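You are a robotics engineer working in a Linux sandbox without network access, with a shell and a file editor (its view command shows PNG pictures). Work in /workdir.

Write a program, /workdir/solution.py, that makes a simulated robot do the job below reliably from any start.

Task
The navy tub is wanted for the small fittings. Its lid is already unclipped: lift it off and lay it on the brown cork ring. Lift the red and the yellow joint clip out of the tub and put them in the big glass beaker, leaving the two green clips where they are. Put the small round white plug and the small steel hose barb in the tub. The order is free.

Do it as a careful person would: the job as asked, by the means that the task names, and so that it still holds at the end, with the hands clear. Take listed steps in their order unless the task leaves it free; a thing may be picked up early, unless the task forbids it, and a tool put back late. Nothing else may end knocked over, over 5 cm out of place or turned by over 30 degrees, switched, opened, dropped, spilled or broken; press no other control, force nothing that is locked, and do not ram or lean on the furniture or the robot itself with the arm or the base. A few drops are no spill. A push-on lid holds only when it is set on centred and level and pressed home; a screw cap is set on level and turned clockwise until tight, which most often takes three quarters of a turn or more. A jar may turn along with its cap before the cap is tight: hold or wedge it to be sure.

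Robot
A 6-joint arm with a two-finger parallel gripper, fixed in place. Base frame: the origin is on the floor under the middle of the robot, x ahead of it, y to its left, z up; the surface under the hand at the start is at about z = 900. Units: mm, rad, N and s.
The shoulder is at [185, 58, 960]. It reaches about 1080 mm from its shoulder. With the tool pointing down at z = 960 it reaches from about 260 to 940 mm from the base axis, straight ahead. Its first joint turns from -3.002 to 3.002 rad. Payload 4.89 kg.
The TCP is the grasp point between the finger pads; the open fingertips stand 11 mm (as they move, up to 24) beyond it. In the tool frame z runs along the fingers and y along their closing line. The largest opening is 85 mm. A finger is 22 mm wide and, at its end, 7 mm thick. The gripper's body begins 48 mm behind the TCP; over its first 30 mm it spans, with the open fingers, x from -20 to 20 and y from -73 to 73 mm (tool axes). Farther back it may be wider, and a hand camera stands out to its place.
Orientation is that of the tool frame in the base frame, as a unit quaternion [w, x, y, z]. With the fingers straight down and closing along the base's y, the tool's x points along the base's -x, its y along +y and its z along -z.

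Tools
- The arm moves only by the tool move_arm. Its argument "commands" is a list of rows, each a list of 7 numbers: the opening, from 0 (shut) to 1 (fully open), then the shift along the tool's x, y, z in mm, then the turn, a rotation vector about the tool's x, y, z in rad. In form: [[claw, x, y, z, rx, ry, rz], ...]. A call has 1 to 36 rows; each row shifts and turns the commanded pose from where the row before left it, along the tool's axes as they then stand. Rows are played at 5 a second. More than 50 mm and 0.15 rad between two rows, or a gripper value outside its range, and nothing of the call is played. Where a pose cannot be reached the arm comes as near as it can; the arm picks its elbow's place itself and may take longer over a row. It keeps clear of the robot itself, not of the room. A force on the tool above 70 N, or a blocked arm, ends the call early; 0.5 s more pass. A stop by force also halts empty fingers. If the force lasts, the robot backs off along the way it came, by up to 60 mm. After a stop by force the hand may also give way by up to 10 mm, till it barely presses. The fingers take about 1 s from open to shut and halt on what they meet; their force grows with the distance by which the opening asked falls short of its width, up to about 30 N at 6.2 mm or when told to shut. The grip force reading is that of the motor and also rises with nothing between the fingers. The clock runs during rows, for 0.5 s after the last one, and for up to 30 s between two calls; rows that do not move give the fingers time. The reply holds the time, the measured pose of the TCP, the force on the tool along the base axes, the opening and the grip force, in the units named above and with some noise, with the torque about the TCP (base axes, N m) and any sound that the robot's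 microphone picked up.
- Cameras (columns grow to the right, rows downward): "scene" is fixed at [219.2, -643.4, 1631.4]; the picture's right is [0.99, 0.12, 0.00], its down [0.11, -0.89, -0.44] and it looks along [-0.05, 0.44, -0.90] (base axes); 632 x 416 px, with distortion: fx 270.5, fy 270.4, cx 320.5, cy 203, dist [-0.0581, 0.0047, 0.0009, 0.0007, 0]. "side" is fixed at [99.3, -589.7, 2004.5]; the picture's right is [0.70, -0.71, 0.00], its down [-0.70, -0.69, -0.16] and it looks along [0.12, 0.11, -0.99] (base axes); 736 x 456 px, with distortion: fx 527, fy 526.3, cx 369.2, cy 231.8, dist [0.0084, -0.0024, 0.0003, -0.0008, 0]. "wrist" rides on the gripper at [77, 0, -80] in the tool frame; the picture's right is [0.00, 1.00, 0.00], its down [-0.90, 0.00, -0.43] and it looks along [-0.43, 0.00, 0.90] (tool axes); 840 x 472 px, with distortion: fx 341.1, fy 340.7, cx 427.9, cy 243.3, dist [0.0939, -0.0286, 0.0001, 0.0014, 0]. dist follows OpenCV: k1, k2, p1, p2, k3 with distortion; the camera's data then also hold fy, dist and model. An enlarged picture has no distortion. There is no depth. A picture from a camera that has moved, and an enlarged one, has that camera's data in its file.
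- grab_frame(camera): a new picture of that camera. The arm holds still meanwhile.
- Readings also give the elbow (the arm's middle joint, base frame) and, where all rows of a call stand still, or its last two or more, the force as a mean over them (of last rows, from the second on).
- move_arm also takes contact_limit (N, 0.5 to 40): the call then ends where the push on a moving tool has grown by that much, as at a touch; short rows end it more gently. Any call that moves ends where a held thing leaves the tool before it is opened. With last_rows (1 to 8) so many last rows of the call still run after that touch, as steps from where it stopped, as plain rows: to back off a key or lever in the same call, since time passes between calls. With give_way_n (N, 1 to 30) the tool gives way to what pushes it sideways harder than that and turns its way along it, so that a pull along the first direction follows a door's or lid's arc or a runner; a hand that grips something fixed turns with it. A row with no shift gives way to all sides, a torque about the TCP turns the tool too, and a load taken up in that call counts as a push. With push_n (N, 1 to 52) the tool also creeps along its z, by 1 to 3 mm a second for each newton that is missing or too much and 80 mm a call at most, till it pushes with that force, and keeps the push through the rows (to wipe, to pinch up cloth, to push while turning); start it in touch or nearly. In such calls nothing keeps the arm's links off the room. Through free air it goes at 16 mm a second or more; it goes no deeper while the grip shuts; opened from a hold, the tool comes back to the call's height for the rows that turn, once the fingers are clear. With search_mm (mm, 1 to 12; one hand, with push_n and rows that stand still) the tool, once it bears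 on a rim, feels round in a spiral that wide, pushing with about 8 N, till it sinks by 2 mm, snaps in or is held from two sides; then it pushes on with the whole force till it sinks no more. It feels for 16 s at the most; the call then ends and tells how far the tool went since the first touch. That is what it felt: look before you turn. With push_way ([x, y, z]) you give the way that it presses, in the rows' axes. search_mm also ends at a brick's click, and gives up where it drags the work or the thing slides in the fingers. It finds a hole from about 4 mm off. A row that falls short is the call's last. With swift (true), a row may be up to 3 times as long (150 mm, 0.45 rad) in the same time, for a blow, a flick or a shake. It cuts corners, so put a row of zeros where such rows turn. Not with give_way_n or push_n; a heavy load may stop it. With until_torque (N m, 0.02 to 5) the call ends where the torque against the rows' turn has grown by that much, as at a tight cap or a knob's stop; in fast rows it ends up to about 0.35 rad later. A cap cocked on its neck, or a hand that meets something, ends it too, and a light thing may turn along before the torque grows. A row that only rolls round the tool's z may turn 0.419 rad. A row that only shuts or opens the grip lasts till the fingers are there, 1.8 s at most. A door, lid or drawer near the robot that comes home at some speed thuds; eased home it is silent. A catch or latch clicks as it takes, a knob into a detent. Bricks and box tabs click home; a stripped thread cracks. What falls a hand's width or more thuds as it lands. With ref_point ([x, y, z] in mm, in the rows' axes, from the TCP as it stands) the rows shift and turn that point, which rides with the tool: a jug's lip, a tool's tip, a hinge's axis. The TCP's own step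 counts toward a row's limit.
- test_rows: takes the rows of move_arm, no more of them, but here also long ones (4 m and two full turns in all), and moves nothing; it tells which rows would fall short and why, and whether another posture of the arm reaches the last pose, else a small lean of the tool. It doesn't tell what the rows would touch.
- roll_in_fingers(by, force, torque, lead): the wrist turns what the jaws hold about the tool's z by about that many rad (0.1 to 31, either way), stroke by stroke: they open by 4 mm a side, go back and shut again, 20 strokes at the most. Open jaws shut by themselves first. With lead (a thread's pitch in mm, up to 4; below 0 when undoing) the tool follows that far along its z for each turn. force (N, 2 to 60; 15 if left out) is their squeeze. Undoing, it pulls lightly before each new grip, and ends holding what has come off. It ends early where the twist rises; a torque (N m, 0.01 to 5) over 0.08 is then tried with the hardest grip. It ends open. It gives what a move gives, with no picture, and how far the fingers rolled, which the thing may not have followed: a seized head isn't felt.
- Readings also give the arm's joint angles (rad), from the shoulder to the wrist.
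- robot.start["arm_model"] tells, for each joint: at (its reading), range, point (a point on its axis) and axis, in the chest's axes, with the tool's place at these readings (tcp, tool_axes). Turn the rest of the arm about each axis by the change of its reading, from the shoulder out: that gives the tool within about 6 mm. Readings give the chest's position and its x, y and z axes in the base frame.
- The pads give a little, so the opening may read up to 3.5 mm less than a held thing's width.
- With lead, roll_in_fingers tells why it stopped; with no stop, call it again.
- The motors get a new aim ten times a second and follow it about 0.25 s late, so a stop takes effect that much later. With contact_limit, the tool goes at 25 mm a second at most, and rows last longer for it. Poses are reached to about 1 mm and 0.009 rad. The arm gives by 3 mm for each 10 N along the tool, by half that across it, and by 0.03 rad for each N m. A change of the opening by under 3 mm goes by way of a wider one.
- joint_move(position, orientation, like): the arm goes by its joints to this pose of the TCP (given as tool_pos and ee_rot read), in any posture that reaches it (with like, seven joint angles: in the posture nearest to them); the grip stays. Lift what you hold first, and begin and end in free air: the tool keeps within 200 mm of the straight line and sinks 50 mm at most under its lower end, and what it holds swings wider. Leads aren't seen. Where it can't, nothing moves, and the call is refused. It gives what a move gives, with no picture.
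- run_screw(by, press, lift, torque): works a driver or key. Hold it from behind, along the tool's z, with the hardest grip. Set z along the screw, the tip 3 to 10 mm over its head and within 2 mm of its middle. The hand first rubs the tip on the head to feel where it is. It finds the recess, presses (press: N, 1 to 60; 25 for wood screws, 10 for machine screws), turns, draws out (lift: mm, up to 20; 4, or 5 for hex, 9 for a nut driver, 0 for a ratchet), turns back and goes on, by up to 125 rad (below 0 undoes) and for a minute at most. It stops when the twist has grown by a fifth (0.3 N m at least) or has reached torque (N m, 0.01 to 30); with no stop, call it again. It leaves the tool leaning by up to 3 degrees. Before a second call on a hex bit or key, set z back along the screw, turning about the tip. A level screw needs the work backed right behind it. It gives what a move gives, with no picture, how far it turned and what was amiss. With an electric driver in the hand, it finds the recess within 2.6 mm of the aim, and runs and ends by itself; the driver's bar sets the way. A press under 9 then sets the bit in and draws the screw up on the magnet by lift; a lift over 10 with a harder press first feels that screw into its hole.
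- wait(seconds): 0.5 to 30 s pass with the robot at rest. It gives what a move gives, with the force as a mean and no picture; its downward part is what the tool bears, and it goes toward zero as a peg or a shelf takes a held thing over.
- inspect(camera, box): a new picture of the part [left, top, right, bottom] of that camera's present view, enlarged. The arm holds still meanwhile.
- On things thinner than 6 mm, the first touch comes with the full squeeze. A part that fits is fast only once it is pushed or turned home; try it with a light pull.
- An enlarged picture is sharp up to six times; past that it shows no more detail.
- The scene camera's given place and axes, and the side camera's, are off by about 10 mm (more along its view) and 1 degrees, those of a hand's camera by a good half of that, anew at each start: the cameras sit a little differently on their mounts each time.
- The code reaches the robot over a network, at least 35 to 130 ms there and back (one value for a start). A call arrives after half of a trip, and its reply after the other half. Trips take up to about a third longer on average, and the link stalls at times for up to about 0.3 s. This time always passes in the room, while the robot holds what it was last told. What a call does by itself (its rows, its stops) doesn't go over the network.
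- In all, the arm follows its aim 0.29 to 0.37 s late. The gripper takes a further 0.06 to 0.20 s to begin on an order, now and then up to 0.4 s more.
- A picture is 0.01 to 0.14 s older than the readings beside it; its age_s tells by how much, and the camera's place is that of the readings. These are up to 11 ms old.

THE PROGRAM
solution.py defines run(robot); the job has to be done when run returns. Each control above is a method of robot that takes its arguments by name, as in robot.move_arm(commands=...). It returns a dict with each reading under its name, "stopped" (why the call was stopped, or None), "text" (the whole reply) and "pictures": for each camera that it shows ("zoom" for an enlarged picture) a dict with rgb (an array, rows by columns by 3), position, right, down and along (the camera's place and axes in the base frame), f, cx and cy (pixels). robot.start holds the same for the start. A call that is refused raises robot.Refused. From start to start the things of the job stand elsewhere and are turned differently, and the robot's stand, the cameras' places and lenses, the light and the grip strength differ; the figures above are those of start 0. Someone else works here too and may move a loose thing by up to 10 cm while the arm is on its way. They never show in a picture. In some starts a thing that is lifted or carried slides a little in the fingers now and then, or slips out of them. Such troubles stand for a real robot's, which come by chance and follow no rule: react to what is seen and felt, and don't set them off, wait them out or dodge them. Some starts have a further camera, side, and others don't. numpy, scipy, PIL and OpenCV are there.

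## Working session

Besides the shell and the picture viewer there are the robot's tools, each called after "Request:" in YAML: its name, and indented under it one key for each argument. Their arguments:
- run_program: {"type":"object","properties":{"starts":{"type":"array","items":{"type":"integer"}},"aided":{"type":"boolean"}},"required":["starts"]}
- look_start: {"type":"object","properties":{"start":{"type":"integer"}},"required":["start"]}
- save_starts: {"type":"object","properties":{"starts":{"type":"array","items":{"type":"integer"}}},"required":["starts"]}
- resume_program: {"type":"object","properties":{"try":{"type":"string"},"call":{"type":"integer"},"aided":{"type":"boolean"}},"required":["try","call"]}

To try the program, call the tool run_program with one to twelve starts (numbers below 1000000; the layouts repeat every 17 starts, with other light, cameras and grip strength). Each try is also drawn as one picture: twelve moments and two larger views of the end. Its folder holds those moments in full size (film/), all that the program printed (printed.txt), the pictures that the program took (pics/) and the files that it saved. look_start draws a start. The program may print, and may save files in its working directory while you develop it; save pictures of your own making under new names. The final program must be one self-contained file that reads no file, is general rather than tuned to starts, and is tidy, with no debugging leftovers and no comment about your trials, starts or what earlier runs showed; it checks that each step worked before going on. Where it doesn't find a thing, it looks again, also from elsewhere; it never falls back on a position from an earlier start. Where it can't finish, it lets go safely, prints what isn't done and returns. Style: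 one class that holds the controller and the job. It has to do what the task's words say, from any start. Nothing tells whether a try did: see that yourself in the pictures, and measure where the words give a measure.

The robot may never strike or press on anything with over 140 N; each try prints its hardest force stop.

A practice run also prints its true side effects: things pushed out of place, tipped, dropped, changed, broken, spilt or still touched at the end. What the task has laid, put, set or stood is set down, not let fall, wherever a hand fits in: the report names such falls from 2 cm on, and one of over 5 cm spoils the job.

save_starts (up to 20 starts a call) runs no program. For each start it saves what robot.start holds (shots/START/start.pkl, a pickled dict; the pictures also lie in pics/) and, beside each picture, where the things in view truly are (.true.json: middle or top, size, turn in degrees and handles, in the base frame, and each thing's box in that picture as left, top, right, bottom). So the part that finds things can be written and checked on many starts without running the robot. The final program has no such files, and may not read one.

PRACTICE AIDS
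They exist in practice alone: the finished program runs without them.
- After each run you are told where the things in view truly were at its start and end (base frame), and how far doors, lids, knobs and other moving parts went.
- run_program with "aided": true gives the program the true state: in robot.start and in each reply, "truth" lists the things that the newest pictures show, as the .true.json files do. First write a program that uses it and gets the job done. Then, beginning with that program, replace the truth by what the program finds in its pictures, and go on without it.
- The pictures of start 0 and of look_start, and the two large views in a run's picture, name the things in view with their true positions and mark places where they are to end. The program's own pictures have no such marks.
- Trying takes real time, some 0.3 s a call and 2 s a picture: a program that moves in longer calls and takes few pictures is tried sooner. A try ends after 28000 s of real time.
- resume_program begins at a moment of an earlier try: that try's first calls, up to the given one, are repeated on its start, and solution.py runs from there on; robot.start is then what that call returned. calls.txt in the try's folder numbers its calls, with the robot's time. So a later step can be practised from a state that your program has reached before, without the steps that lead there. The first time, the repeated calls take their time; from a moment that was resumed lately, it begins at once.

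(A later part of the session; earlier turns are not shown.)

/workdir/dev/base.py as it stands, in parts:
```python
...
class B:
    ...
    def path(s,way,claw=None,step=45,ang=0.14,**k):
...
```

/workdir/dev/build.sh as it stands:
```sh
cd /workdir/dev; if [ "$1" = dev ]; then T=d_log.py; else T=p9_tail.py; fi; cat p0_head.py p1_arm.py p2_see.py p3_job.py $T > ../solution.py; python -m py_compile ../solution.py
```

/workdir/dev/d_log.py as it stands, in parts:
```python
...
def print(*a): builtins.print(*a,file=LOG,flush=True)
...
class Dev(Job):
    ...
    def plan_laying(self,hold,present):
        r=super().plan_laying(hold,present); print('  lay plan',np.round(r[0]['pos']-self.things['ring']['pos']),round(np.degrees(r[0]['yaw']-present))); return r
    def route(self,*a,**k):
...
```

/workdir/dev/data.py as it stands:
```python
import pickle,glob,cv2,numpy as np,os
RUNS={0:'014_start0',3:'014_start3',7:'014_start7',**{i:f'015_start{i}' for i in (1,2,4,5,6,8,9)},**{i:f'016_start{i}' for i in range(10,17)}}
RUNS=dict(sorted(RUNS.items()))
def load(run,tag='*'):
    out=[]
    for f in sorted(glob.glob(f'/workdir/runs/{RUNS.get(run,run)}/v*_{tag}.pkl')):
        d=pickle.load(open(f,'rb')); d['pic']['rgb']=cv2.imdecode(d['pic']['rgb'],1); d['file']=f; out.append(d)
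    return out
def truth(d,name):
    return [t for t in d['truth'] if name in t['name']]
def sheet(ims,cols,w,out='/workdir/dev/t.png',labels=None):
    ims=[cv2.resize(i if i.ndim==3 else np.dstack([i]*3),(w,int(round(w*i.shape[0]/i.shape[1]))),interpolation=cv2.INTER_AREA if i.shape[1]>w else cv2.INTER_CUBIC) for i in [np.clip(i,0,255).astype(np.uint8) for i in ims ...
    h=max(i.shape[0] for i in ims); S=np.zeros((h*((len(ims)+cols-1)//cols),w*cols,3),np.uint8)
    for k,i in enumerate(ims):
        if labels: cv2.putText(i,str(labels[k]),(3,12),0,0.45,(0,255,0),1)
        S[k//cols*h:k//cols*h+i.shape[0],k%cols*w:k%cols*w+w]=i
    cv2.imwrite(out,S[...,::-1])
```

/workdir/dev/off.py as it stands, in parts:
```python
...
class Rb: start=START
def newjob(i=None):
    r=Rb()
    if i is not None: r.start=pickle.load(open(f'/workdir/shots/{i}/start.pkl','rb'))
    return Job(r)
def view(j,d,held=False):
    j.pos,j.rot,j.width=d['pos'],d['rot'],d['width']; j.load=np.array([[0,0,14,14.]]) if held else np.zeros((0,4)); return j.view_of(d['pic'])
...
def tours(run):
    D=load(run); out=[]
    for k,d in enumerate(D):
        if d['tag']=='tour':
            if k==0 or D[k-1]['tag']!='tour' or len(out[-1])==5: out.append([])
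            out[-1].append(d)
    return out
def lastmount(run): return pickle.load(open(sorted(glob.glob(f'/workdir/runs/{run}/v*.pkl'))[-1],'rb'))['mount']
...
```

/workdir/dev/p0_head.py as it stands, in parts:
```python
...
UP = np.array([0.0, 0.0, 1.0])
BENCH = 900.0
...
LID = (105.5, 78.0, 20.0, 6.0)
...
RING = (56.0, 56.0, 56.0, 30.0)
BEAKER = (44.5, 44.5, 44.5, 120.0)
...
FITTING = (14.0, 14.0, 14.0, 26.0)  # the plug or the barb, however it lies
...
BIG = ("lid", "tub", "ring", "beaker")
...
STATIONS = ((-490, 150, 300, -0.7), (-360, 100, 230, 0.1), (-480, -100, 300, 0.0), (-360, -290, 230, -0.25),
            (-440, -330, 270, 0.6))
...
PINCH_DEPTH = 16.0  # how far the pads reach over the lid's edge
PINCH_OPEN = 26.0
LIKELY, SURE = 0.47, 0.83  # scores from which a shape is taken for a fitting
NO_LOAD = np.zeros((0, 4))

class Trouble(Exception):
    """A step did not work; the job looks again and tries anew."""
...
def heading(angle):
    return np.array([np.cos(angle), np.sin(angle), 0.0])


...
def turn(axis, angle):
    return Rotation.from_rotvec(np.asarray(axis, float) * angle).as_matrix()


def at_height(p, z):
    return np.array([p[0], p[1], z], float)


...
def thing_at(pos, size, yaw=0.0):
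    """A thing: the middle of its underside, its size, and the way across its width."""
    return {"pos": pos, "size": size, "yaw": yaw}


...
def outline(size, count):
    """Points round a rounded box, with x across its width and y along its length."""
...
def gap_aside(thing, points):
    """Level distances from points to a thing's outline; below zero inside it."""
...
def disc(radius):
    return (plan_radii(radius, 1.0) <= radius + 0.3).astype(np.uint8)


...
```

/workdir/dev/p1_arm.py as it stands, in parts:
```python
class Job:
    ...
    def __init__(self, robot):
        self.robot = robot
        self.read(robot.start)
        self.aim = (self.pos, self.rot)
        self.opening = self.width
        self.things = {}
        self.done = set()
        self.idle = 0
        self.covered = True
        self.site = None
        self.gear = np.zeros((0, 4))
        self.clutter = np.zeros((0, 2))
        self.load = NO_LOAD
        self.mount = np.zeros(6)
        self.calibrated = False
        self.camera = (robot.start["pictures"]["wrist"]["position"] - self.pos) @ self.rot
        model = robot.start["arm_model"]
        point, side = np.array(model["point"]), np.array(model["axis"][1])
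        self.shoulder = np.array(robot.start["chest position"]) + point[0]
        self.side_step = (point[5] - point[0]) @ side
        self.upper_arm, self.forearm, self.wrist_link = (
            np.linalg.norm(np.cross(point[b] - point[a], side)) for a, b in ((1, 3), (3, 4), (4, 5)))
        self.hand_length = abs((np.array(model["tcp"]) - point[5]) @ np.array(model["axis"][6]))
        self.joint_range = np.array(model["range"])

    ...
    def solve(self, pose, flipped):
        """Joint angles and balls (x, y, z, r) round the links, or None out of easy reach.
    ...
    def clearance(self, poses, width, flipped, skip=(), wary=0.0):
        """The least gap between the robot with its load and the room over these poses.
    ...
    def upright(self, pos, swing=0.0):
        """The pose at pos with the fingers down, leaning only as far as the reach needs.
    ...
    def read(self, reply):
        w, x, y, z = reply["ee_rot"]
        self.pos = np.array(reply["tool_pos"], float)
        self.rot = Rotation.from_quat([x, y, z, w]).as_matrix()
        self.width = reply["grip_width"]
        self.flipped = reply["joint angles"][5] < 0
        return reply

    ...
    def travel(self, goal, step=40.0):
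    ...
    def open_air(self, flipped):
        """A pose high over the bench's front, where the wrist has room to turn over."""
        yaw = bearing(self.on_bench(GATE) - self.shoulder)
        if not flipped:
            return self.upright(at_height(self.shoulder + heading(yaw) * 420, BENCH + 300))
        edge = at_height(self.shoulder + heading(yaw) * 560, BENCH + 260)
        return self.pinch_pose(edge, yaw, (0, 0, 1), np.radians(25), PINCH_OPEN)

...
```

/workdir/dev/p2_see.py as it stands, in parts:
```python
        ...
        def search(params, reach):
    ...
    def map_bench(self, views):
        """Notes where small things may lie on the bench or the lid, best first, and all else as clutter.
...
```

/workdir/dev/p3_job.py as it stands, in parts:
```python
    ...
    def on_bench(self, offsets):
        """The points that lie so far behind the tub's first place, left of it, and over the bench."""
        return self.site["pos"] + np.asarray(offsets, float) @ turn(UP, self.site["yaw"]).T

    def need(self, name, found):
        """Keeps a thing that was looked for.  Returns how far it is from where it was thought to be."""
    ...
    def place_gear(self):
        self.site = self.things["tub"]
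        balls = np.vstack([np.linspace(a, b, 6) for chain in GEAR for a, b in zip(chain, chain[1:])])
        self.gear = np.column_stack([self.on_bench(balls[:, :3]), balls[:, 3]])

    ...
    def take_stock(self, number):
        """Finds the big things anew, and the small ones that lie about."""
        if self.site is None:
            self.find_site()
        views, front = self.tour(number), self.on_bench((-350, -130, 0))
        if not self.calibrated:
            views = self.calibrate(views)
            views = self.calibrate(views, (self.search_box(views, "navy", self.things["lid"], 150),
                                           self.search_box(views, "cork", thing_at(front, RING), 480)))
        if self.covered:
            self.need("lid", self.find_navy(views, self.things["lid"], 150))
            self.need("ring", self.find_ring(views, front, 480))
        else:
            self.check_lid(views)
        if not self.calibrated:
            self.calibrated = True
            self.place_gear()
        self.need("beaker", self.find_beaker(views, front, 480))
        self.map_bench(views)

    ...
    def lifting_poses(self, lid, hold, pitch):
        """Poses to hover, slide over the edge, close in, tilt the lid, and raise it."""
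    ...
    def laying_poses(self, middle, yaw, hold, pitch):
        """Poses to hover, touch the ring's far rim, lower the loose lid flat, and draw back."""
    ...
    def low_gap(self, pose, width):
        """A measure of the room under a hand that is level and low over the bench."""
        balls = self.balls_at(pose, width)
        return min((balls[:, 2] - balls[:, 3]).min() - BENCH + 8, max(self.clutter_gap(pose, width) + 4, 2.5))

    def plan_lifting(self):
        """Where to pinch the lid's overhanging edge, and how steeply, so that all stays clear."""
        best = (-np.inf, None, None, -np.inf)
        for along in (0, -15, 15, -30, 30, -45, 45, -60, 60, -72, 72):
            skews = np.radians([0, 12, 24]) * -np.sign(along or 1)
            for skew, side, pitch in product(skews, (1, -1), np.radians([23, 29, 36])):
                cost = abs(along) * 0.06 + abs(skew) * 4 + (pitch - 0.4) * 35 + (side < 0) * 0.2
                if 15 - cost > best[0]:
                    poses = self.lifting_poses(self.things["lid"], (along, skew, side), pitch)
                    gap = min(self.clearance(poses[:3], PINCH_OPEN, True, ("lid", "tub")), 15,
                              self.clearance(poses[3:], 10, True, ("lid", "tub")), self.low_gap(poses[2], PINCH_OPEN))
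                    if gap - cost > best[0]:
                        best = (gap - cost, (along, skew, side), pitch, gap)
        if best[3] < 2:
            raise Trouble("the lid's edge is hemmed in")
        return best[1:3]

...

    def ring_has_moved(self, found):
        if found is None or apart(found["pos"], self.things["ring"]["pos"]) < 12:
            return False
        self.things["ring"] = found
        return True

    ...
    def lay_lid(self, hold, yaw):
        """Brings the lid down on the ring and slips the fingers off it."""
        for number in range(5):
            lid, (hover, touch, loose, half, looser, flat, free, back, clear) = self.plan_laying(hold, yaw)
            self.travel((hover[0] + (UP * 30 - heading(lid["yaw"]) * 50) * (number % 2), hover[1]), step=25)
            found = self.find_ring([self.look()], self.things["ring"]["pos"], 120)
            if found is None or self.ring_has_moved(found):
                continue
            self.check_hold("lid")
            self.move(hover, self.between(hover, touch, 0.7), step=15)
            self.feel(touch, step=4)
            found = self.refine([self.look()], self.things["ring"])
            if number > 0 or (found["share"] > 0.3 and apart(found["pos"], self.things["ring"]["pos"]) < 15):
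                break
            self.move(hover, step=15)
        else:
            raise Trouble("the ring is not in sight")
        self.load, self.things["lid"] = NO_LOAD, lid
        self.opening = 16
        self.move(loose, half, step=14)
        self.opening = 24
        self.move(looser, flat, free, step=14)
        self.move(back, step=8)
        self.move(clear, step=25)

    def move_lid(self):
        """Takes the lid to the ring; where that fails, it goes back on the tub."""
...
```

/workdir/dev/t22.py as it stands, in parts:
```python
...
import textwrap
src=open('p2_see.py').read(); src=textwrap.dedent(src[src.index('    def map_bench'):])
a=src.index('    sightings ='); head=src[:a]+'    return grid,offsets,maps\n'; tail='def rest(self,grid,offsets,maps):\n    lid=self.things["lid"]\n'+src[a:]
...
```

```bash
cd /workdir/dev && cp p3_job.py old/p3_job_020.py && cp p2_see.py old/p2_see_020.py && cp p1_arm.py old/p1_arm_020.py && python - <<'EOF'
s=open('p3_job.py').read()
a=s.index('    def plan_lifting(self):'); b=s.index('    def ring_has_moved')
new='''    def plan_pinch(self, along):
        """The best way to pinch the lid's overhanging edge at one place: its merit, the hold and the pitch."""
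        best = (-np.inf, None, None)
        for skew, side, pitch in product(np.radians([0, 12, 24]) * -np.sign(along or 1), (1, -1), PITCHES):
            cost = abs(along) * 0.06 + abs(skew) * 4 + (pitch - 0.4) * 35 + (side < 0) * 0.2
            if 15 - cost > best[0]:
                poses = self.lifting_poses(self.things["lid"], (along, skew, side), pitch)
                gap = min(self.clearance(poses[:3], PINCH_OPEN, True, ("lid", "tub")), 15,
                          self.clearance(poses[3:], 10, True, ("lid", "tub")), self.low_gap(poses[2], PINCH_OPEN))
                if gap > 2 and gap - cost > best[0]:
                    best = (gap - cost, (along, skew, side), pitch)
        return best

    def plan_lifting(self):
        """The hold and the pitch that leave the most room, both at the tub and at the ring."""
        options = [self.plan_pinch(along) for along in (0, -15, 15, -30, 30, -45, 45, -60, 60, -72, 72)]
        best = (-np.inf, None, None)
        for merit, hold, pitch in sorted(options, key=lambda option: -option[0]):
            merit -= 4 * self.tried.count(hold)
            if merit > best[0]:
                merit += min(self.plan_laying(hold, self.things["lid"]["yaw"])[0] - 6, 0)
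            if merit > best[0]:
                best = (merit, hold, pitch)
        if best[1] is None:
            raise Trouble("the hand has no room to move the lid")
        self.tried.append(best[1])
        return best[1:]

    def plan_laying(self, hold, present):
        """Where, which way round and how steeply to lay the lid: the merit, the lid there, and the poses."""
        ring, best = self.things["ring"], (-np.inf, None, None)
        others = {name: outline(thing["size"], 60) @ turn(UP, thing["yaw"]).T + thing["pos"]
                  for name, thing in self.things.items() if name not in ("ring", "lid")}
        load, self.load = self.load, NO_LOAD
        for swing in np.radians(sorted(range(-75, 76, 5), key=abs)):
            yaw = present + swing
            for shift in [np.zeros(3)] + [heading(a) * r for r in (8, 16) for a in np.arange(8) * np.pi / 4 + yaw]:
                lid = thing_at(at_height(ring["pos"] + shift, BENCH + RING[3]), LID, yaw)
                gaps = {name: gap_aside(lid, points).min() for name, points in others.items()}
                room = min(16, *(gap if name in BIG else max(gap * 0.4, gap * 0.05 - 1) for name, gap in gaps.items()))
                for pitch in PITCHES[1:]:
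                    cost = abs(swing) * 3 + np.linalg.norm(shift) * 0.45 + (pitch - 0.5) * 15
                    if room > -5 and room - cost > best[0]:
                        poses = self.laying_poses(lid["pos"], yaw, hold, pitch)
                        gap = min(self.clearance(poses[:2] + poses[6:], 24, True, ("ring", "lid")), room,
                                  self.low_gap(poses[6], 24))
                        if gap > -5 and gap - cost > best[0] and self.reachable(poses[0], poses[6]):
                            best = (gap - cost, lid, poses)
        self.load = load
        return best

    def reachable(self, *poses):
        """Whether the flipped wrist stays on top, and clear of the robot's own shoulder and upper arm."""
        for pose in poses:
            arm = self.solve(pose, True)
            if arm is None or arm[0][4] > 1.6:
                return False
            joints, links = arm
            out, left = heading(joints[0]), heading(joints[0] + np.pi / 2)
            root = self.shoulder + left * self.side_step
            body = np.vstack([np.linspace(root, root + 300 * (out * np.sin(joints[1]) + UP * np.cos(joints[1])), 7),
                              self.shoulder, self.shoulder - UP * 80])
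            wrist = np.vstack([links[:5, :3], pose[0] - pose[1][:, 2] * (self.hand_length + 20)])
            if np.linalg.norm(wrist[:, None] - body, axis=2).min() < 135:
                return False
        return True

'''
s=s[:a]+new+s[b:]
s=s.replace('''            lid, (hover, touch, loose, half, looser, flat, free, back, clear) = self.plan_laying(hold, yaw)
''','''            _, lid, poses = self.plan_laying(hold, yaw)
            if lid is None:
                raise Trouble("there is no room for the lid on the ring")
            hover, touch, loose, half, looser, flat, free, back, clear = poses
''')
open('p3_job.py','w').write(s)
s=open('p1_arm.py').read()
s=s.replace("        self.idle = 0\n","        self.tried = []\n        self.idle = 0\n")
open('p1_arm.py','w').write(s)
s=open('p0_head.py').read()
s=s.replace("PINCH_OPEN = 26.0\n","PINCH_OPEN = 26.0\nPITCHES = np.radians([23, 29, 36])  # how steeply the fingers may point down at the lid's edge\n")
open('p0_head.py','w').write(s)
s=open('p2_see.py').read()
s=s.replace('''        if self.covered:
            self.clutter = grid[::3, ::3][cv2.erode(edges, disc(2))[::3, ::3] > 0.7][:, :2]
''','''        if self.covered:
            edges[gap_aside(lid, grid) < 0] = 0
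            self.clutter = grid[::3, ::3][cv2.erode(edges, disc(2))[::3, ::3] > 0.7][:, :2]
''')
open('p2_see.py','w').write(s)
s=open('d_log.py').read()
s=s.replace("r=super().plan_laying(hold,present); print('  lay plan',np.round(r[0]['pos']-self.things['ring']['pos']),round(np.degrees(r[0]['yaw']-present))); return r","r=super().plan_laying(hold,present); print('  lay plan',np.round(hold,2).tolist(),round(r[0],1) if r[1] else None,r[1] and (np.round(r[1]['pos']-self.things['ring']['pos']),round(np.degrees(r[1]['yaw']-present)))); return r")
open('d_log.py','w').write(s)
EOF
cat > u3.py <<'EOF'
"""Kinematic dry run of the lid on random layouts."""
from off import *
import sys
L=pickle.load(open('layouts.pkl','rb'))
CL=pickle.load(open('clutter.pkl','rb')) if os.path.exists('clutter.pkl') else None
if CL is None:
    run='020_start31'; T=tours(run)[0]; d=load(run,'lift_lid')[0]; j=newjob(); j.things=dict(d['things']); j.site=d['site']; j.mount=lastmount(run)
    j.map_bench([view(j,x) for x in T]); P=(np.column_stack([j.clutter,np.full(len(j.clutter),900.)])-j.site['pos'])@turn(UP,j.site['yaw'])
    keep=np.ones(len(P),bool)
    for c in ((-324,126),(-356,-298)): keep&=np.hypot(*(P[:,:2]-c).T)>35
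    CL=P[keep]; pickle.dump(CL,open('clutter.pkl','wb'))
class Dry(Job):
    worst=1000; where=None
    def play(self,poses,**k):
        for p in poses:
            if self.solve(p,self.flipped) is None: self.bad=getattr(self,'bad',0)+1
        self.aim=poses[-1]; self.pos,self.rot=self.aim; self.width=max(self.opening,6 if self.opening==0 else 0); return None
    def look(self,at=None): return None
    def refine(self,v,t): return dict(t,share=1.0)
    def find_ring(self,*a): return self.things['ring']
    def route(self,goal):
        r=super().route(goal); self.gaps.append(round(r[1])); return r
    def take_posture(self,f):
        if f!=self.flipped:
            self.travel(self.open_air(self.flipped)); self.flipped=f; self.aim=self.open_air(f); self.pos,self.rot=self.aim
    def plan_laying(self,h,p):
        r=super().plan_laying(h,p); self.lay=(np.round(h,2).tolist(),round(r[0],1) if r[1] else None,r[1] and round(np.degrees(r[1]['yaw']-p))); return r
def layout(seed):
    g=np.random.default_rng(seed); base=L[g.integers(17)]
    while 1:
        P=dict(ring=g.uniform((-400,-175),(-155,105)),beaker=g.uniform((-520,-415),(-310,-105)),plug=g.uniform((-540,-290),(-300,150)),barb=g.uniform((-540,-290),(-295,160)))
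        d=lambda a,b:np.hypot(*(P[a]-P[b]))
        if d('ring','beaker')>185 and min(d('ring','plug'),d('ring','barb'))>110 and min(d('beaker','plug'),d('beaker','barb'))>100 and d('plug','barb')>45: return base,P
def make(base,P,cls=Dry):
    r=Rb(); r.start=pickle.load(open(f'/workdir/shots/{base["i"]}/start.pkl','rb')); j=cls(r); j.gaps=[]; j.lay=None
    yaw=base['yaw']; j.need('lid',thing_at(at_height(base['tub']-heading(yaw)*21,940),LID,yaw)); j.place_gear()
    for n,s in (('ring',RING),('beaker',BEAKER)): j.things[n]=thing_at(j.on_bench((*P[n],0)),s)
    for k,n in enumerate(('plug','barb')): j.things[f'spot {k}']=thing_at(j.on_bench((*P[n],0)),FITTING)
    j.things['spot 2']=thing_at(j.on_bench((-206,144,0)),FITTING)
    j.clutter=j.on_bench(CL)[:,:2]
    j.aim=j.upright(j.on_bench(STATIONS[-1][:3])); j.pos,j.rot=j.aim; j.flipped=False
    return j
if __name__=='__main__':
  for seed in range(int(sys.argv[1]),int(sys.argv[2])):
    if seed<17: base=L[seed]; P={k:np.array(base[k]) for k in('ring','beaker','plug','barb')}
    else: base,P=layout(seed)
    j=make(base,P); t=time.time(); msg='ok'
    try: j.move_lid(); j.take_posture(False)
    except Trouble as e: msg='FAIL '+str(e)
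    print(seed,base['i'],msg,{k:np.round(v).astype(int).tolist() for k,v in P.items() if k in('ring','beaker')},j.lay,j.gaps,getattr(j,'bad',''),f'{time.time()-t:.0f}s',flush=True)
EOF
python u3.py 0 17
```

```text
0 0 ok {'ring': [-180, 40], 'beaker': [-428, -412]} ([-45.0, 0.0, 1.0], -1.9, 0) [145, 68, 32, 95]  1s
1 1 ok {'ring': [-205, 55], 'beaker': [-380, -244]} ([-15.0, 0.21, 1.0], -2.6, 0) [142, 67, 44, 89]  1s
2 2 ok {'ring': [-268, -22], 'beaker': [-470, -165]} ([0.0, -0.42, 1.0], 15.1, -15) [150, 66, 29, 84]  1s
3 3 ok {'ring': [-199, -145], 'beaker': [-421, -205]} ([0.0, -0.21, 1.0], 15.1, -15) [142, 67, 29, 79]  2s
4 4 ok {'ring': [-230, -29], 'beaker': [-452, -213]} ([15.0, -0.42, 1.0], 15.9, 0) [142, 66, 56, 92]  1s
5 5 ok {'ring': [-305, -60], 'beaker': [-343, -330]} ([0.0, -0.21, 1.0], 15.9, 0) [145, 67, 32, 88]  0s
6 6 ok {'ring': [-159, 14], 'beaker': [-318, -134]} ([72.0, -0.42, 1.0], 4.1, 0) [157, 66, 36, 88]  1s
7 7 ok {'ring': [-358, -56], 'beaker': [-479, -386]} ([0.0, -0.0, 1.0], 8.5, -70) [142, 68, 44, 81]  1s
8 8 ok {'ring': [-224, -162], 'beaker': [-450, -263]} ([0.0, -0.0, 1.0], 14.1, -25) [142, 68, 38, 92]  1s
9 9 ok {'ring': [-395, 91], 'beaker': [-336, -386]} ([0.0, -0.0, 1.0], 15.4, -10) [165, 68, 35, 83]  0s
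10 10 ok {'ring': [-215, -59], 'beaker': [-515, -236]} ([0.0, -0.42, 1.0], 15.9, 0) [149, 66, 37, 91]  1s
11 11 ok {'ring': [-197, -141], 'beaker': [-356, -317]} ([0.0, -0.0, 1.0], 15.9, 0) [142, 68, 44, 93]  1s
12 12 ok {'ring': [-302, -52], 'beaker': [-486, -115]} ([30.0, -0.21, 1.0], 14.3, -30) [158, 67, 18, 87]  2s
13 13 ok {'ring': [-243, -22], 'beaker': [-389, -294]} ([15.0, -0.42, 1.0], 11.1, -35) [141, 66, 35, 85]  1s
14 14 ok {'ring': [-176, -161], 'beaker': [-491, -225]} ([0.0, -0.0, 1.0], 13.0, -55) [147, 68, 35, 89]  2s
15 15 ok {'ring': [-170, -7], 'beaker': [-337, -406]} ([72.0, -0.21, 1.0], 12.5, 0) [170, 67, 44, 91]  1s
16 16 ok {'ring': [-238, -17], 'beaker': [-347, -397]} ([30.0, -0.42, 1.0], 9.1, -40) [162, 66, 41, 83]  1s
```

```bash
cd /workdir/dev && (python u3.py 17 170 > u3a.txt & python u3.py 170 320 > u3b.txt; wait); cat u3a.txt u3b.txt | grep -c ok; cat u3a.txt u3b.txt | grep -v ' ok ' | cut -c1-170; cat u3a.txt u3b.txt | grep ' ok ' | awk '{t=$NF+0; if (t>8) print}' | cut -c1-170;  cat u3a.txt u3b.txt | grep ' ok ' | grep -E '\] [0-9]+ [0-9]+s' | cut -c1-170
```

```text
303
192 14 ok {'ring': [-252, -172], 'beaker': [-500, -116]} ([-72.0, 0.0, 1.0], 8.2, 10) [161, 68, 28, 62]  15s
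```

```bash
cd /workdir/dev && python - <<'EOF'
import re,ast
rows=[]
for l in open('u3a.txt').readlines()+open('u3b.txt').readlines():
    m=re.search(r'(\{.*\}) (\(.*\)) (\[[^\]]*\])',l); P,lay,g=map(ast.literal_eval,m.groups()); rows.append((l.split()[0],P,lay,g))
for r in rows:
    if r[2][1]<0 or min(r[3])<12: print(r)
EOF
```

```text
('22', {'ring': [-227, 65], 'beaker': [-368, -285]}, ([-15.0, 0.21, 1.0], -3.1, 0), [141, 67, 33, 88])
('28', {'ring': [-183, 39], 'beaker': [-513, -399]}, ([-45.0, 0.0, 1.0], -1.8, 0), [144, 68, 31, 94])
('35', {'ring': [-178, 53], 'beaker': [-486, -112]}, ([-45.0, 0.42, 1.0], -3.8, -25), [161, 66, 20, 84])
('39', {'ring': [-268, -137], 'beaker': [-456, -235]}, ([0.0, -0.0, 1.0], -2.3, -40), [142, 68, 28, 92])
('40', {'ring': [-230, 89], 'beaker': [-507, -201]}, ([0.0, -0.0, 1.0], -4.2, 0), [149, 68, 18, 91])
('41', {'ring': [-248, 30], 'beaker': [-339, -310]}, ([-30.0, 0.21, 1.0], -1.7, -30), [143, 67, 28, 88])
('43', {'ring': [-289, 92], 'beaker': [-333, -329]}, ([-15.0, 0.0, 1.0], -0.1, 15), [145, 68, 40, 84])
('46', {'ring': [-217, 72], 'beaker': [-415, -169]}, ([-15.0, 0.0, 1.0], -3.4, 0), [146, 68, 44, 86])
('47', {'ring': [-225, 78], 'beaker': [-479, -226]}, ([0.0, -0.0, 1.0], -3.7, 0), [146, 68, 22, 87])
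('51', {'ring': [-280, 80], 'beaker': [-354, -367]}, ([0.0, -0.0, 1.0], -1.5, 20), [152, 68, 33, 90])
('52', {'ring': [-168, 76], 'beaker': [-421, -379]}, ([-15.0, 0.0, 1.0], -3.5, 0), [142, 68, 34, 90])
('57', {'ring': [-285, 61], 'beaker': [-449, -293]}, ([-15.0, 0.0, 1.0], -2.3, -5), [142, 68, 32, 85])
('62', {'ring': [-217, 44], 'beaker': [-460, -200]}, ([-15.0, 0.42, 1.0], -2.0, 0), [145, 66, 34, 86])
('65', {'ring': [-282, 79], 'beaker': [-444, -243]}, ([0.0, -0.0, 1.0], -1.8, 15), [142, 68, 21, 84])
('66', {'ring': [-177, 47], 'beaker': [-409, -372]}, ([-30.0, 0.21, 1.0], -2.2, 0), [142, 67, 42, 92])
('72', {'ring': [-166, 79], 'beaker': [-447, -203]}, ([-15.0, 0.0, 1.0], -3.5, 0), [144, 68, 43, 90])
('84', {'ring': [-179, 35], 'beaker': [-334, -344]}, ([-30.0, 0.42, 1.0], -1.6, 0), [149, 66, 37, 87])
('88', {'ring': [-265, 96], 'beaker': [-454, -315]}, ([0.0, -0.0, 1.0], -2.7, 0), [142, 68, 57, 82])
('89', {'ring': [-211, 30], 'beaker': [-516, -248]}, ([-60.0, 0.0, 1.0], -1.4, 0), [147, 68, 18, 93])
('91', {'ring': [-177, 54], 'beaker': [-459, -156]}, ([-30.0, 0.0, 1.0], -2.6, 0), [149, 68, 37, 94])
('102', {'ring': [-256, 56], 'beaker': [-458, -203]}, ([0.0, -0.0, 1.0], -2.6, 0), [144, 68, 45, 89])
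('109', {'ring': [-155, 100], 'beaker': [-411, -209]}, ([0.0, -0.21, -1.0], -3.5, -15), [141, 67, 29, 74])
('112', {'ring': [-193, 49], 'beaker': [-516, -391]}, ([-15.0, 0.42, 1.0], -2.3, 0), [143, 66, 52, 87])
('133', {'ring': [-251, 35], 'beaker': [-375, -349]}, ([-30.0, 0.21, 1.0], -1.6, 0), [144, 67, 31, 85])
('137', {'ring': [-160, 33], 'beaker': [-514, -415]}, ([-45.0, 0.21, 1.0], -1.5, 0), [148, 67, 43, 92])
('143', {'ring': [-268, 98], 'beaker': [-432, -249]}, ([0.0, -0.0, 1.0], -2.6, 0), [141, 68, 32, 87])
('153', {'ring': [-388, 64], 'beaker': [-469, -392]}, ([0.0, -0.0, 1.0], -1.2, -30), [141, 68, 35, 80])
('154', {'ring': [-258, 57], 'beaker': [-441, -349]}, ([-15.0, 0.21, 1.0], -2.7, 0), [141, 67, 32, 88])
('163', {'ring': [-393, -16], 'beaker': [-352, -338]}, ([0.0, -0.0, 1.0], -2.1, -70), [145, 68, 46, 81])
('164', {'ring': [-172, 33], 'beaker': [-435, -341]}, ([-45.0, 0.21, 1.0], -1.5, 0), [141, 67, 38, 96])
('165', {'ring': [-259, 41], 'beaker': [-322, -149]}, ([0.0, -0.0, 1.0], -1.7, 25), [159, 68, 26, 82])
('170', {'ring': [-235, 66], 'beaker': [-332, -390]}, ([-15.0, 0.21, 1.0], -3.2, 0), [162, 67, 33, 88])
('171', {'ring': [-160, 95], 'beaker': [-333, -124]}, ([0.0, -0.0, 1.0], -3.4, 0), [153, 68, 43, 88])
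('174', {'ring': [-196, 83], 'beaker': [-433, -380]}, ([-15.0, 0.0, 1.0], -4.3, 5), [141, 68, 35, 91])
('181', {'ring': [-212, 82], 'beaker': [-433, -251]}, ([-15.0, 0.0, 1.0], -4.0, 0), [141, 68, 32, 90])
('186', {'ring': [-184, 68], 'beaker': [-331, -328]}, ([-15.0, 0.21, 1.0], -3.3, 0), [147, 67, 42, 94])
('189', {'ring': [-163, 93], 'beaker': [-459, -134]}, ([-72.0, 0.42, 1.0], -3.7, -15), [150, 66, 20, 81])
('193', {'ring': [-210, 74], 'beaker': [-362, -370]}, ([-15.0, 0.0, 1.0], -3.5, 0), [151, 68, 30, 90])
('197', {'ring': [-208, 49], 'beaker': [-400, -315]}, ([-30.0, 0.21, 1.0], -2.3, 0), [141, 67, 34, 93])
('199', {'ring': [-309, 92], 'beaker': [-449, -378]}, ([0.0, -0.0, 1.0], -0.6, -10), [142, 68, 32, 84])
('205', {'ring': [-163, 76], 'beaker': [-392, -275]}, ([-15.0, 0.0, 1.0], -3.4, 0), [141, 68, 35, 94])
('206', {'ring': [-305, 104], 'beaker': [-452, -139]}, ([0.0, -0.42, 1.0], -0.7, 45), [148, 66, 21, 79])
('207', {'ring': [-279, 72], 'beaker': [-399, -164]}, ([0.0, -0.42, 1.0], -0.8, 20), [146, 66, 45, 85])
('214', {'ring': [-230, 46], 'beaker': [-475, -129]}, ([-72.0, 0.42, 1.0], -3.1, -20), [152, 66, 18, 53])
('216', {'ring': [-295, -32], 'beaker': [-321, -297]}, ([15.0, -0.21, 1.0], -2.4, -5), [144, 67, 32, 85])
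('218', {'ring': [-253, 49], 'beaker': [-386, -366]}, ([-15.0, 0.21, 1.0], -2.3, 0), [146, 67, 30, 93])
('226', {'ring': [-228, 91], 'beaker': [-346, -226]}, ([0.0, -0.0, 1.0], -4.3, 0), [143, 68, 30, 90])
('237', {'ring': [-261, 100], 'beaker': [-516, -397]}, ([0.0, -0.0, 1.0], -2.9, 0), [144, 68, 32, 84])
('238', {'ring': [-191, 92], 'beaker': [-396, -153]}, ([0.0, -0.0, 1.0], -4.4, 0), [147, 68, 44, 90])
('239', {'ring': [-249, 59], 'beaker': [-508, -386]}, ([-15.0, 0.21, 1.0], -2.8, 0), [143, 67, 32, 88])
('243', {'ring': [-185, 56], 'beaker': [-326, -325]}, ([-30.0, 0.0, 1.0], -2.9, 5), [147, 68, 32, 95])
('245', {'ring': [-389, 5], 'beaker': [-518, -335]}, ([0.0, -0.0, 1.0], -3.6, -40), [141, 68, 36, 80])
('249', {'ring': [-250, 38], 'beaker': [-459, -407]}, ([-15.0, 0.42, 1.0], -1.7, 0), [143, 66, 31, 88])
('254', {'ring': [-192, 95], 'beaker': [-340, -126]}, ([0.0, -0.0, 1.0], -4.5, 0), [154, 68, 44, 91])
('256', {'ring': [-158, 104], 'beaker': [-422, -369]}, ([0.0, -0.0, 1.0], -3.3, 0), [142, 68, 41, 89])
('258', {'ring': [-185, 37], 'beaker': [-496, -244]}, ([-45.0, 0.0, 1.0], -2.1, -5), [146, 68, 23, 89])
('261', {'ring': [-203, 79], 'beaker': [-373, -406]}, ([-15.0, 0.0, 1.0], -3.8, 0), [150, 68, 31, 86])
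('262', {'ring': [-195, 79], 'beaker': [-518, -187]}, ([-15.0, 0.0, 1.0], -3.8, 0), [155, 68, 21, 90])
('263', {'ring': [-202, 65], 'beaker': [-327, -404]}, ([-15.0, 0.21, 1.0], -3.1, 0), [174, 67, 34, 89])
('267', {'ring': [-305, 55], 'beaker': [-515, -249]}, ([-15.0, 0.0, 1.0], -1.9, 0), [145, 68, 31, 89])
('268', {'ring': [-272, 81], 'beaker': [-396, -143]}, ([0.0, -0.0, 1.0], -2.4, 5), [147, 68, 45, 86])
('269', {'ring': [-288, 89], 'beaker': [-495, -344]}, ([0.0, -0.0, 1.0], -0.3, 15), [141, 68, 34, 89])
('272', {'ring': [-270, 73], 'beaker': [-325, -281]}, ([-15.0, 0.0, 1.0], -2.4, 5), [143, 68, 32, 86])
('273', {'ring': [-192, 88], 'beaker': [-346, -289]}, ([0.0, -0.0, 1.0], -4.3, 0), [142, 68, 44, 87])
('275', {'ring': [-221, 51], 'beaker': [-439, -404]}, ([-15.0, 0.21, 1.0], -2.6, -5), [143, 67, 28, 92])
('284', {'ring': [-252, 53], 'beaker': [-477, -323]}, ([-15.0, 0.21, 1.0], -2.5, 0), [142, 67, 31, 92])
('285', {'ring': [-341, 94], 'beaker': [-511, -316]}, ([0.0, -0.0, 1.0], -0.4, -10), [142, 68, 34, 82])
('298', {'ring': [-181, 90], 'beaker': [-468, -383]}, ([0.0, -0.0, 1.0], -4.2, 0), [142, 68, 30, 87])
('302', {'ring': [-227, 105], 'beaker': [-403, -356]}, ([0.0, -0.0, 1.0], -4.9, 15), [142, 68, 37, 87])
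('308', {'ring': [-210, 53], 'beaker': [-370, -278]}, ([-30.0, 0.0, 1.0], -2.5, 0), [142, 68, 29, 90])
('314', {'ring': [-225, 36], 'beaker': [-400, -375]}, ([-15.0, 0.42, 1.0], -0.9, -75), [144, 66, 25, 84])
('315', {'ring': [-249, 63], 'beaker': [-320, -128]}, ([0.0, -0.0, 1.0], -3.0, 0), [157, 68, 35, 83])
('316', {'ring': [-205, 78], 'beaker': [-327, -341]}, ([-15.0, 0.0, 1.0], -3.8, 0), [150, 68, 31, 90])
('318', {'ring': [-213, 91], 'beaker': [-498, -274]}, ([0.0, -0.0, 1.0], -4.4, 0), [142, 68, 30, 87])
```

```bash
cd /workdir && grep -n -B14 -A6 'met something' runs/020_start28/log.txt | cut -c1-190; ls runs/020_start28/*.pkl | head -24 | tail -12
```

```text
38-. 73.6 tour travel move [ 507. -344. 1128.] e [-1.  -0.5 -1.5] 5 ask 85 w 85.3 F [0.0, 0.0, -0.6]
39-. 76.7 tour travel move [ 428. -383. 1170.] e [-0.   0.  -0.2] 5 ask 85 w 85.3 F [0.2, -0.2, -0.4]
40-  see lid check_lid [ 687. -217.  930.] 0.99 ERR 6.3 [-6.3 -0.7]
41-  see beaker take_stock [ 542. -399.  900.] 0.91 ERR 1.5 [ 0.7 -1.4]
42-  spots [([-542, 102], 0.81, ['barb']), ([-404, -208], 0.78, ['plug']), ([-270, 248], 0.32, [])]
43-. 83.6 look_in_tub travel move [ 880.  -77. 1000.] e [-1.   1.4  0.5] 4 ask 85 w 85.3 F [0.1, 0.2, 0.3]
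44-  see tub look_in_tub [878. -63. 900.] 0.95 ERR 1.6 [-1.6 -0.2]
45-  fittings look_in_tub {}
46-  grasp plan red clip ERR 1.2 [ 0.9 -0.7] swing 0 lean 16 55.0 5.7
47-. 87.1 pick travel move [874. -80. 996.] e [-1.   0.8  0.4] 3 ask 55 w 54.8 F [0.5, -0.2, -0.2]
48-. 89.1 pick pick move [878. -80. 980.] e [-1.5  0.5 -0.3] 3 ask 55 w 54.8 F [-0.3, -0.1, -0.1]
49-  STOP t 92.0 ['pick', 'pick'] stopped in row 11: the force on the tool changed by as much as was asked; the commanded pose now lies on the r [890. -81. 942.]
50-. 92.0 pick pick feel [890. -81. 942.] e [-3.3  1.6 10.1] 3 ask 55 w 55.3 F [-0.4, 0.0, 0.6]
51-. 94.2 pick pick move [875. -82. 995.] e [-0.5 -1.3 -0.1] 3 ask 55 w 55.3 F [-0.3, -0.6, -0.2]
52:Trouble: the fingers met something on their way down to the red clip.
53-. 96.1 look_in_tub travel move [ 879.  -79. 1001.] e [ 0.2 -0.4  0.6] 6 ask 85 w 85.3 F [-0.8, -0.2, -0.1]
54-  see tub look_in_tub [878. -63. 900.] 0.95 ERR 1.7 [-1.7 -0.3]
55-  fittings look_in_tub {}
56-  grasp plan yellow clip ERR 2.5 [-1.7 -1.8] swing 0 lean 6 55.0 13.6
57-. 99.3 pick travel move [851. -42. 996.] e [ 0.3  0.  -1. ] 5 ask 55 w 55.3 F [-0.3, -0.8, -0.4]
58-. 101.3 pick pick move [852. -42. 980.] e [-0.4  0.2 -0.4] 5 ask 55 w 55.3 F [-0.8, 0.1, 0.0]
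runs/020_start28/v012_tour.pkl
runs/020_start28/v013_look_in_tub.pkl
runs/020_start28/v014_pick.pkl
runs/020_start28/v015_look_in_tub.pkl
runs/020_start28/v016_pick.pkl
runs/020_start28/v017_put_in_beaker.pkl
runs/020_start28/v018_put_in_beaker.pkl
runs/020_start28/v019_look_in_beaker.pkl
runs/020_start28/v020_look_in_beakerZ.pkl
runs/020_start28/v021_look_in_tub.pkl
runs/020_start28/v022_identify.pkl
runs/020_start28/v023_identifyZ.pkl
```

```bash
cd /workdir/dev && python - <<'EOF'
from off import *
D=load('020_start28'); ims=[D[k]['pic']['rgb'] for k in (13,14,15,21)]
for k in (13,14,15,21): print([(t['name'],t['centre'],t['tilt']) for t in D[k]['truth'] if 'clip' in t['name']])
sheet(ims,2,700)
EOF
grep -n 'pick pick feel' ../runs/020_start28/log.txt | cut -c1-150
```

```text
[('joint clip', [898.0, -82.0, 913.0], 0), ('joint clip', [861.0, -41.0, 913.0], 0), ('navy clip tub', [880.0, -63.0, 920.0], 0), ('joint clip', [858.0, -124.0, 913.0], 0), ('joint clip', [902.0, -3.0, 913.0], 0)]
[('joint clip', [898.0, -82.0, 913.0], 0), ('joint clip', [861.0, -41.0, 913.0], 0), ('navy clip tub', [880.0, -63.0, 920.0], 0), ('joint clip', [858.0, -124.0, 913.0], 0), ('joint clip', [902.0, -3.0, 913.0], 0)]
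[('joint clip', [901.0, -112.0, 913.0], 0), ('joint clip', [861.0, -41.0, 913.0], 0), ('navy clip tub', [880.0, -63.0, 920.0], 0), ('joint clip', [858.0, -124.0, 913.0], 0), ('joint clip', [902.0, -3.0, 913.0], 0)]
[('joint clip', [901.0, -112.0, 913.0], 0), ('joint clip', [533.0, -390.0, 913.0], 0), ('navy clip tub', [880.0, -63.0, 920.0], 0), ('joint clip', [858.0, -124.0, 913.0], 0), ('joint clip', [902.0, -3.0, 913.0], 0)]
50:. 92.0 pick pick feel [890. -81. 942.] e [-3.3  1.6 10.1] 3 ask 55 w 55.3 F [-0.4, 0.0, 0.6]
59:. 104.2 pick pick feel [858. -42. 931.] e [0.2 0.3 0. ] 5 ask 55 w 55.3 F [-0.3, -0.5, 0.1]
80:. 144.0 pick pick feel [338.  35. 926.] e [ 0.1 -0.4 -0.5] 6 ask 50 w 50.0 F [-1.5, -0.4, -0.8]
99:. 178.4 pick pick feel [ 482. -268.  925.] e [ 0.   1.1 -1.1] 9 ask 50 w 49.9 F [-0.8, -0.3, 0.4]
127:. 235.1 pick pick feel [ 893. -105.  935.] e [ 0.4 -0.2  1.7] 3 ask 55 w 54.8 F [0.5, -0.2, 0.4]
```

View /workdir/dev/t.png

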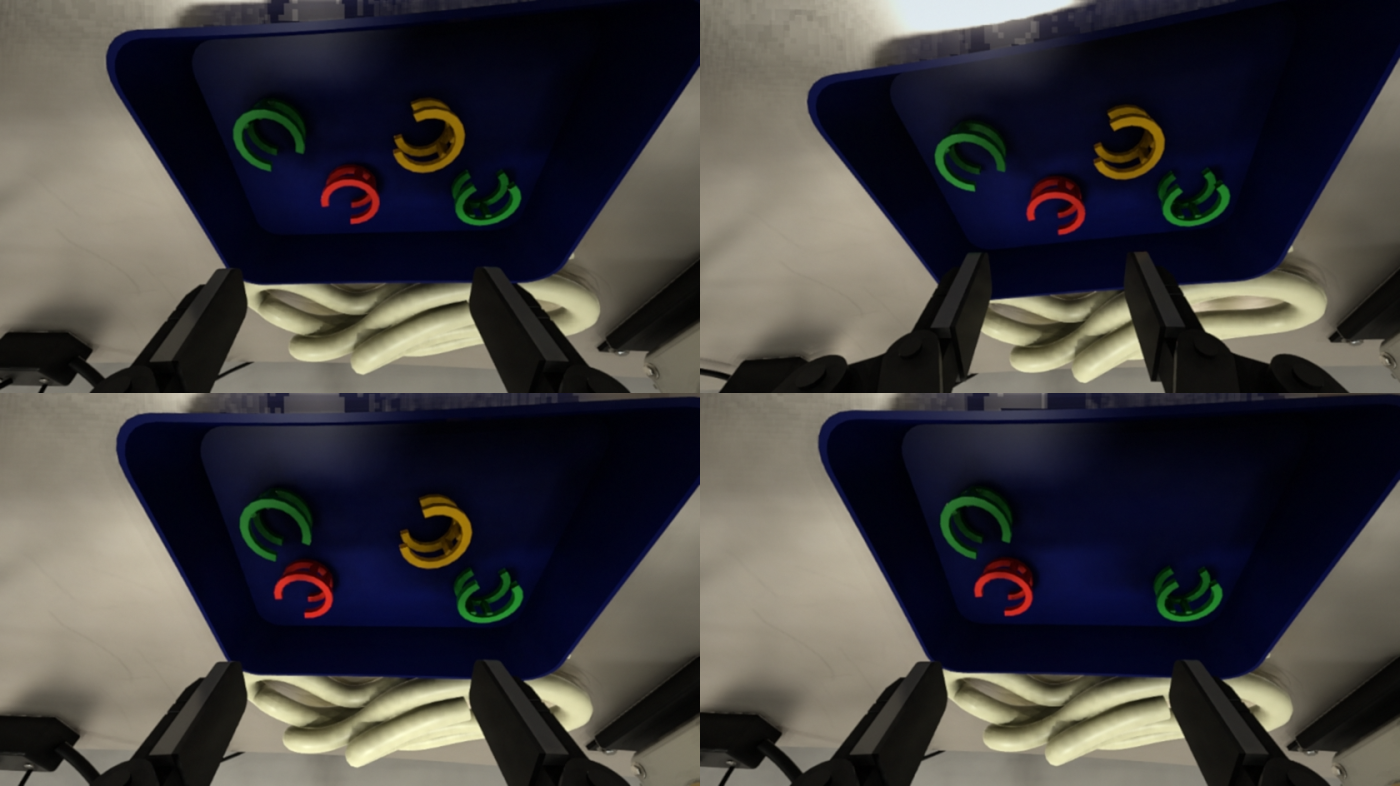

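```bash
cd /workdir && bash dev/build.sh dev
```

```text
(no output)
```

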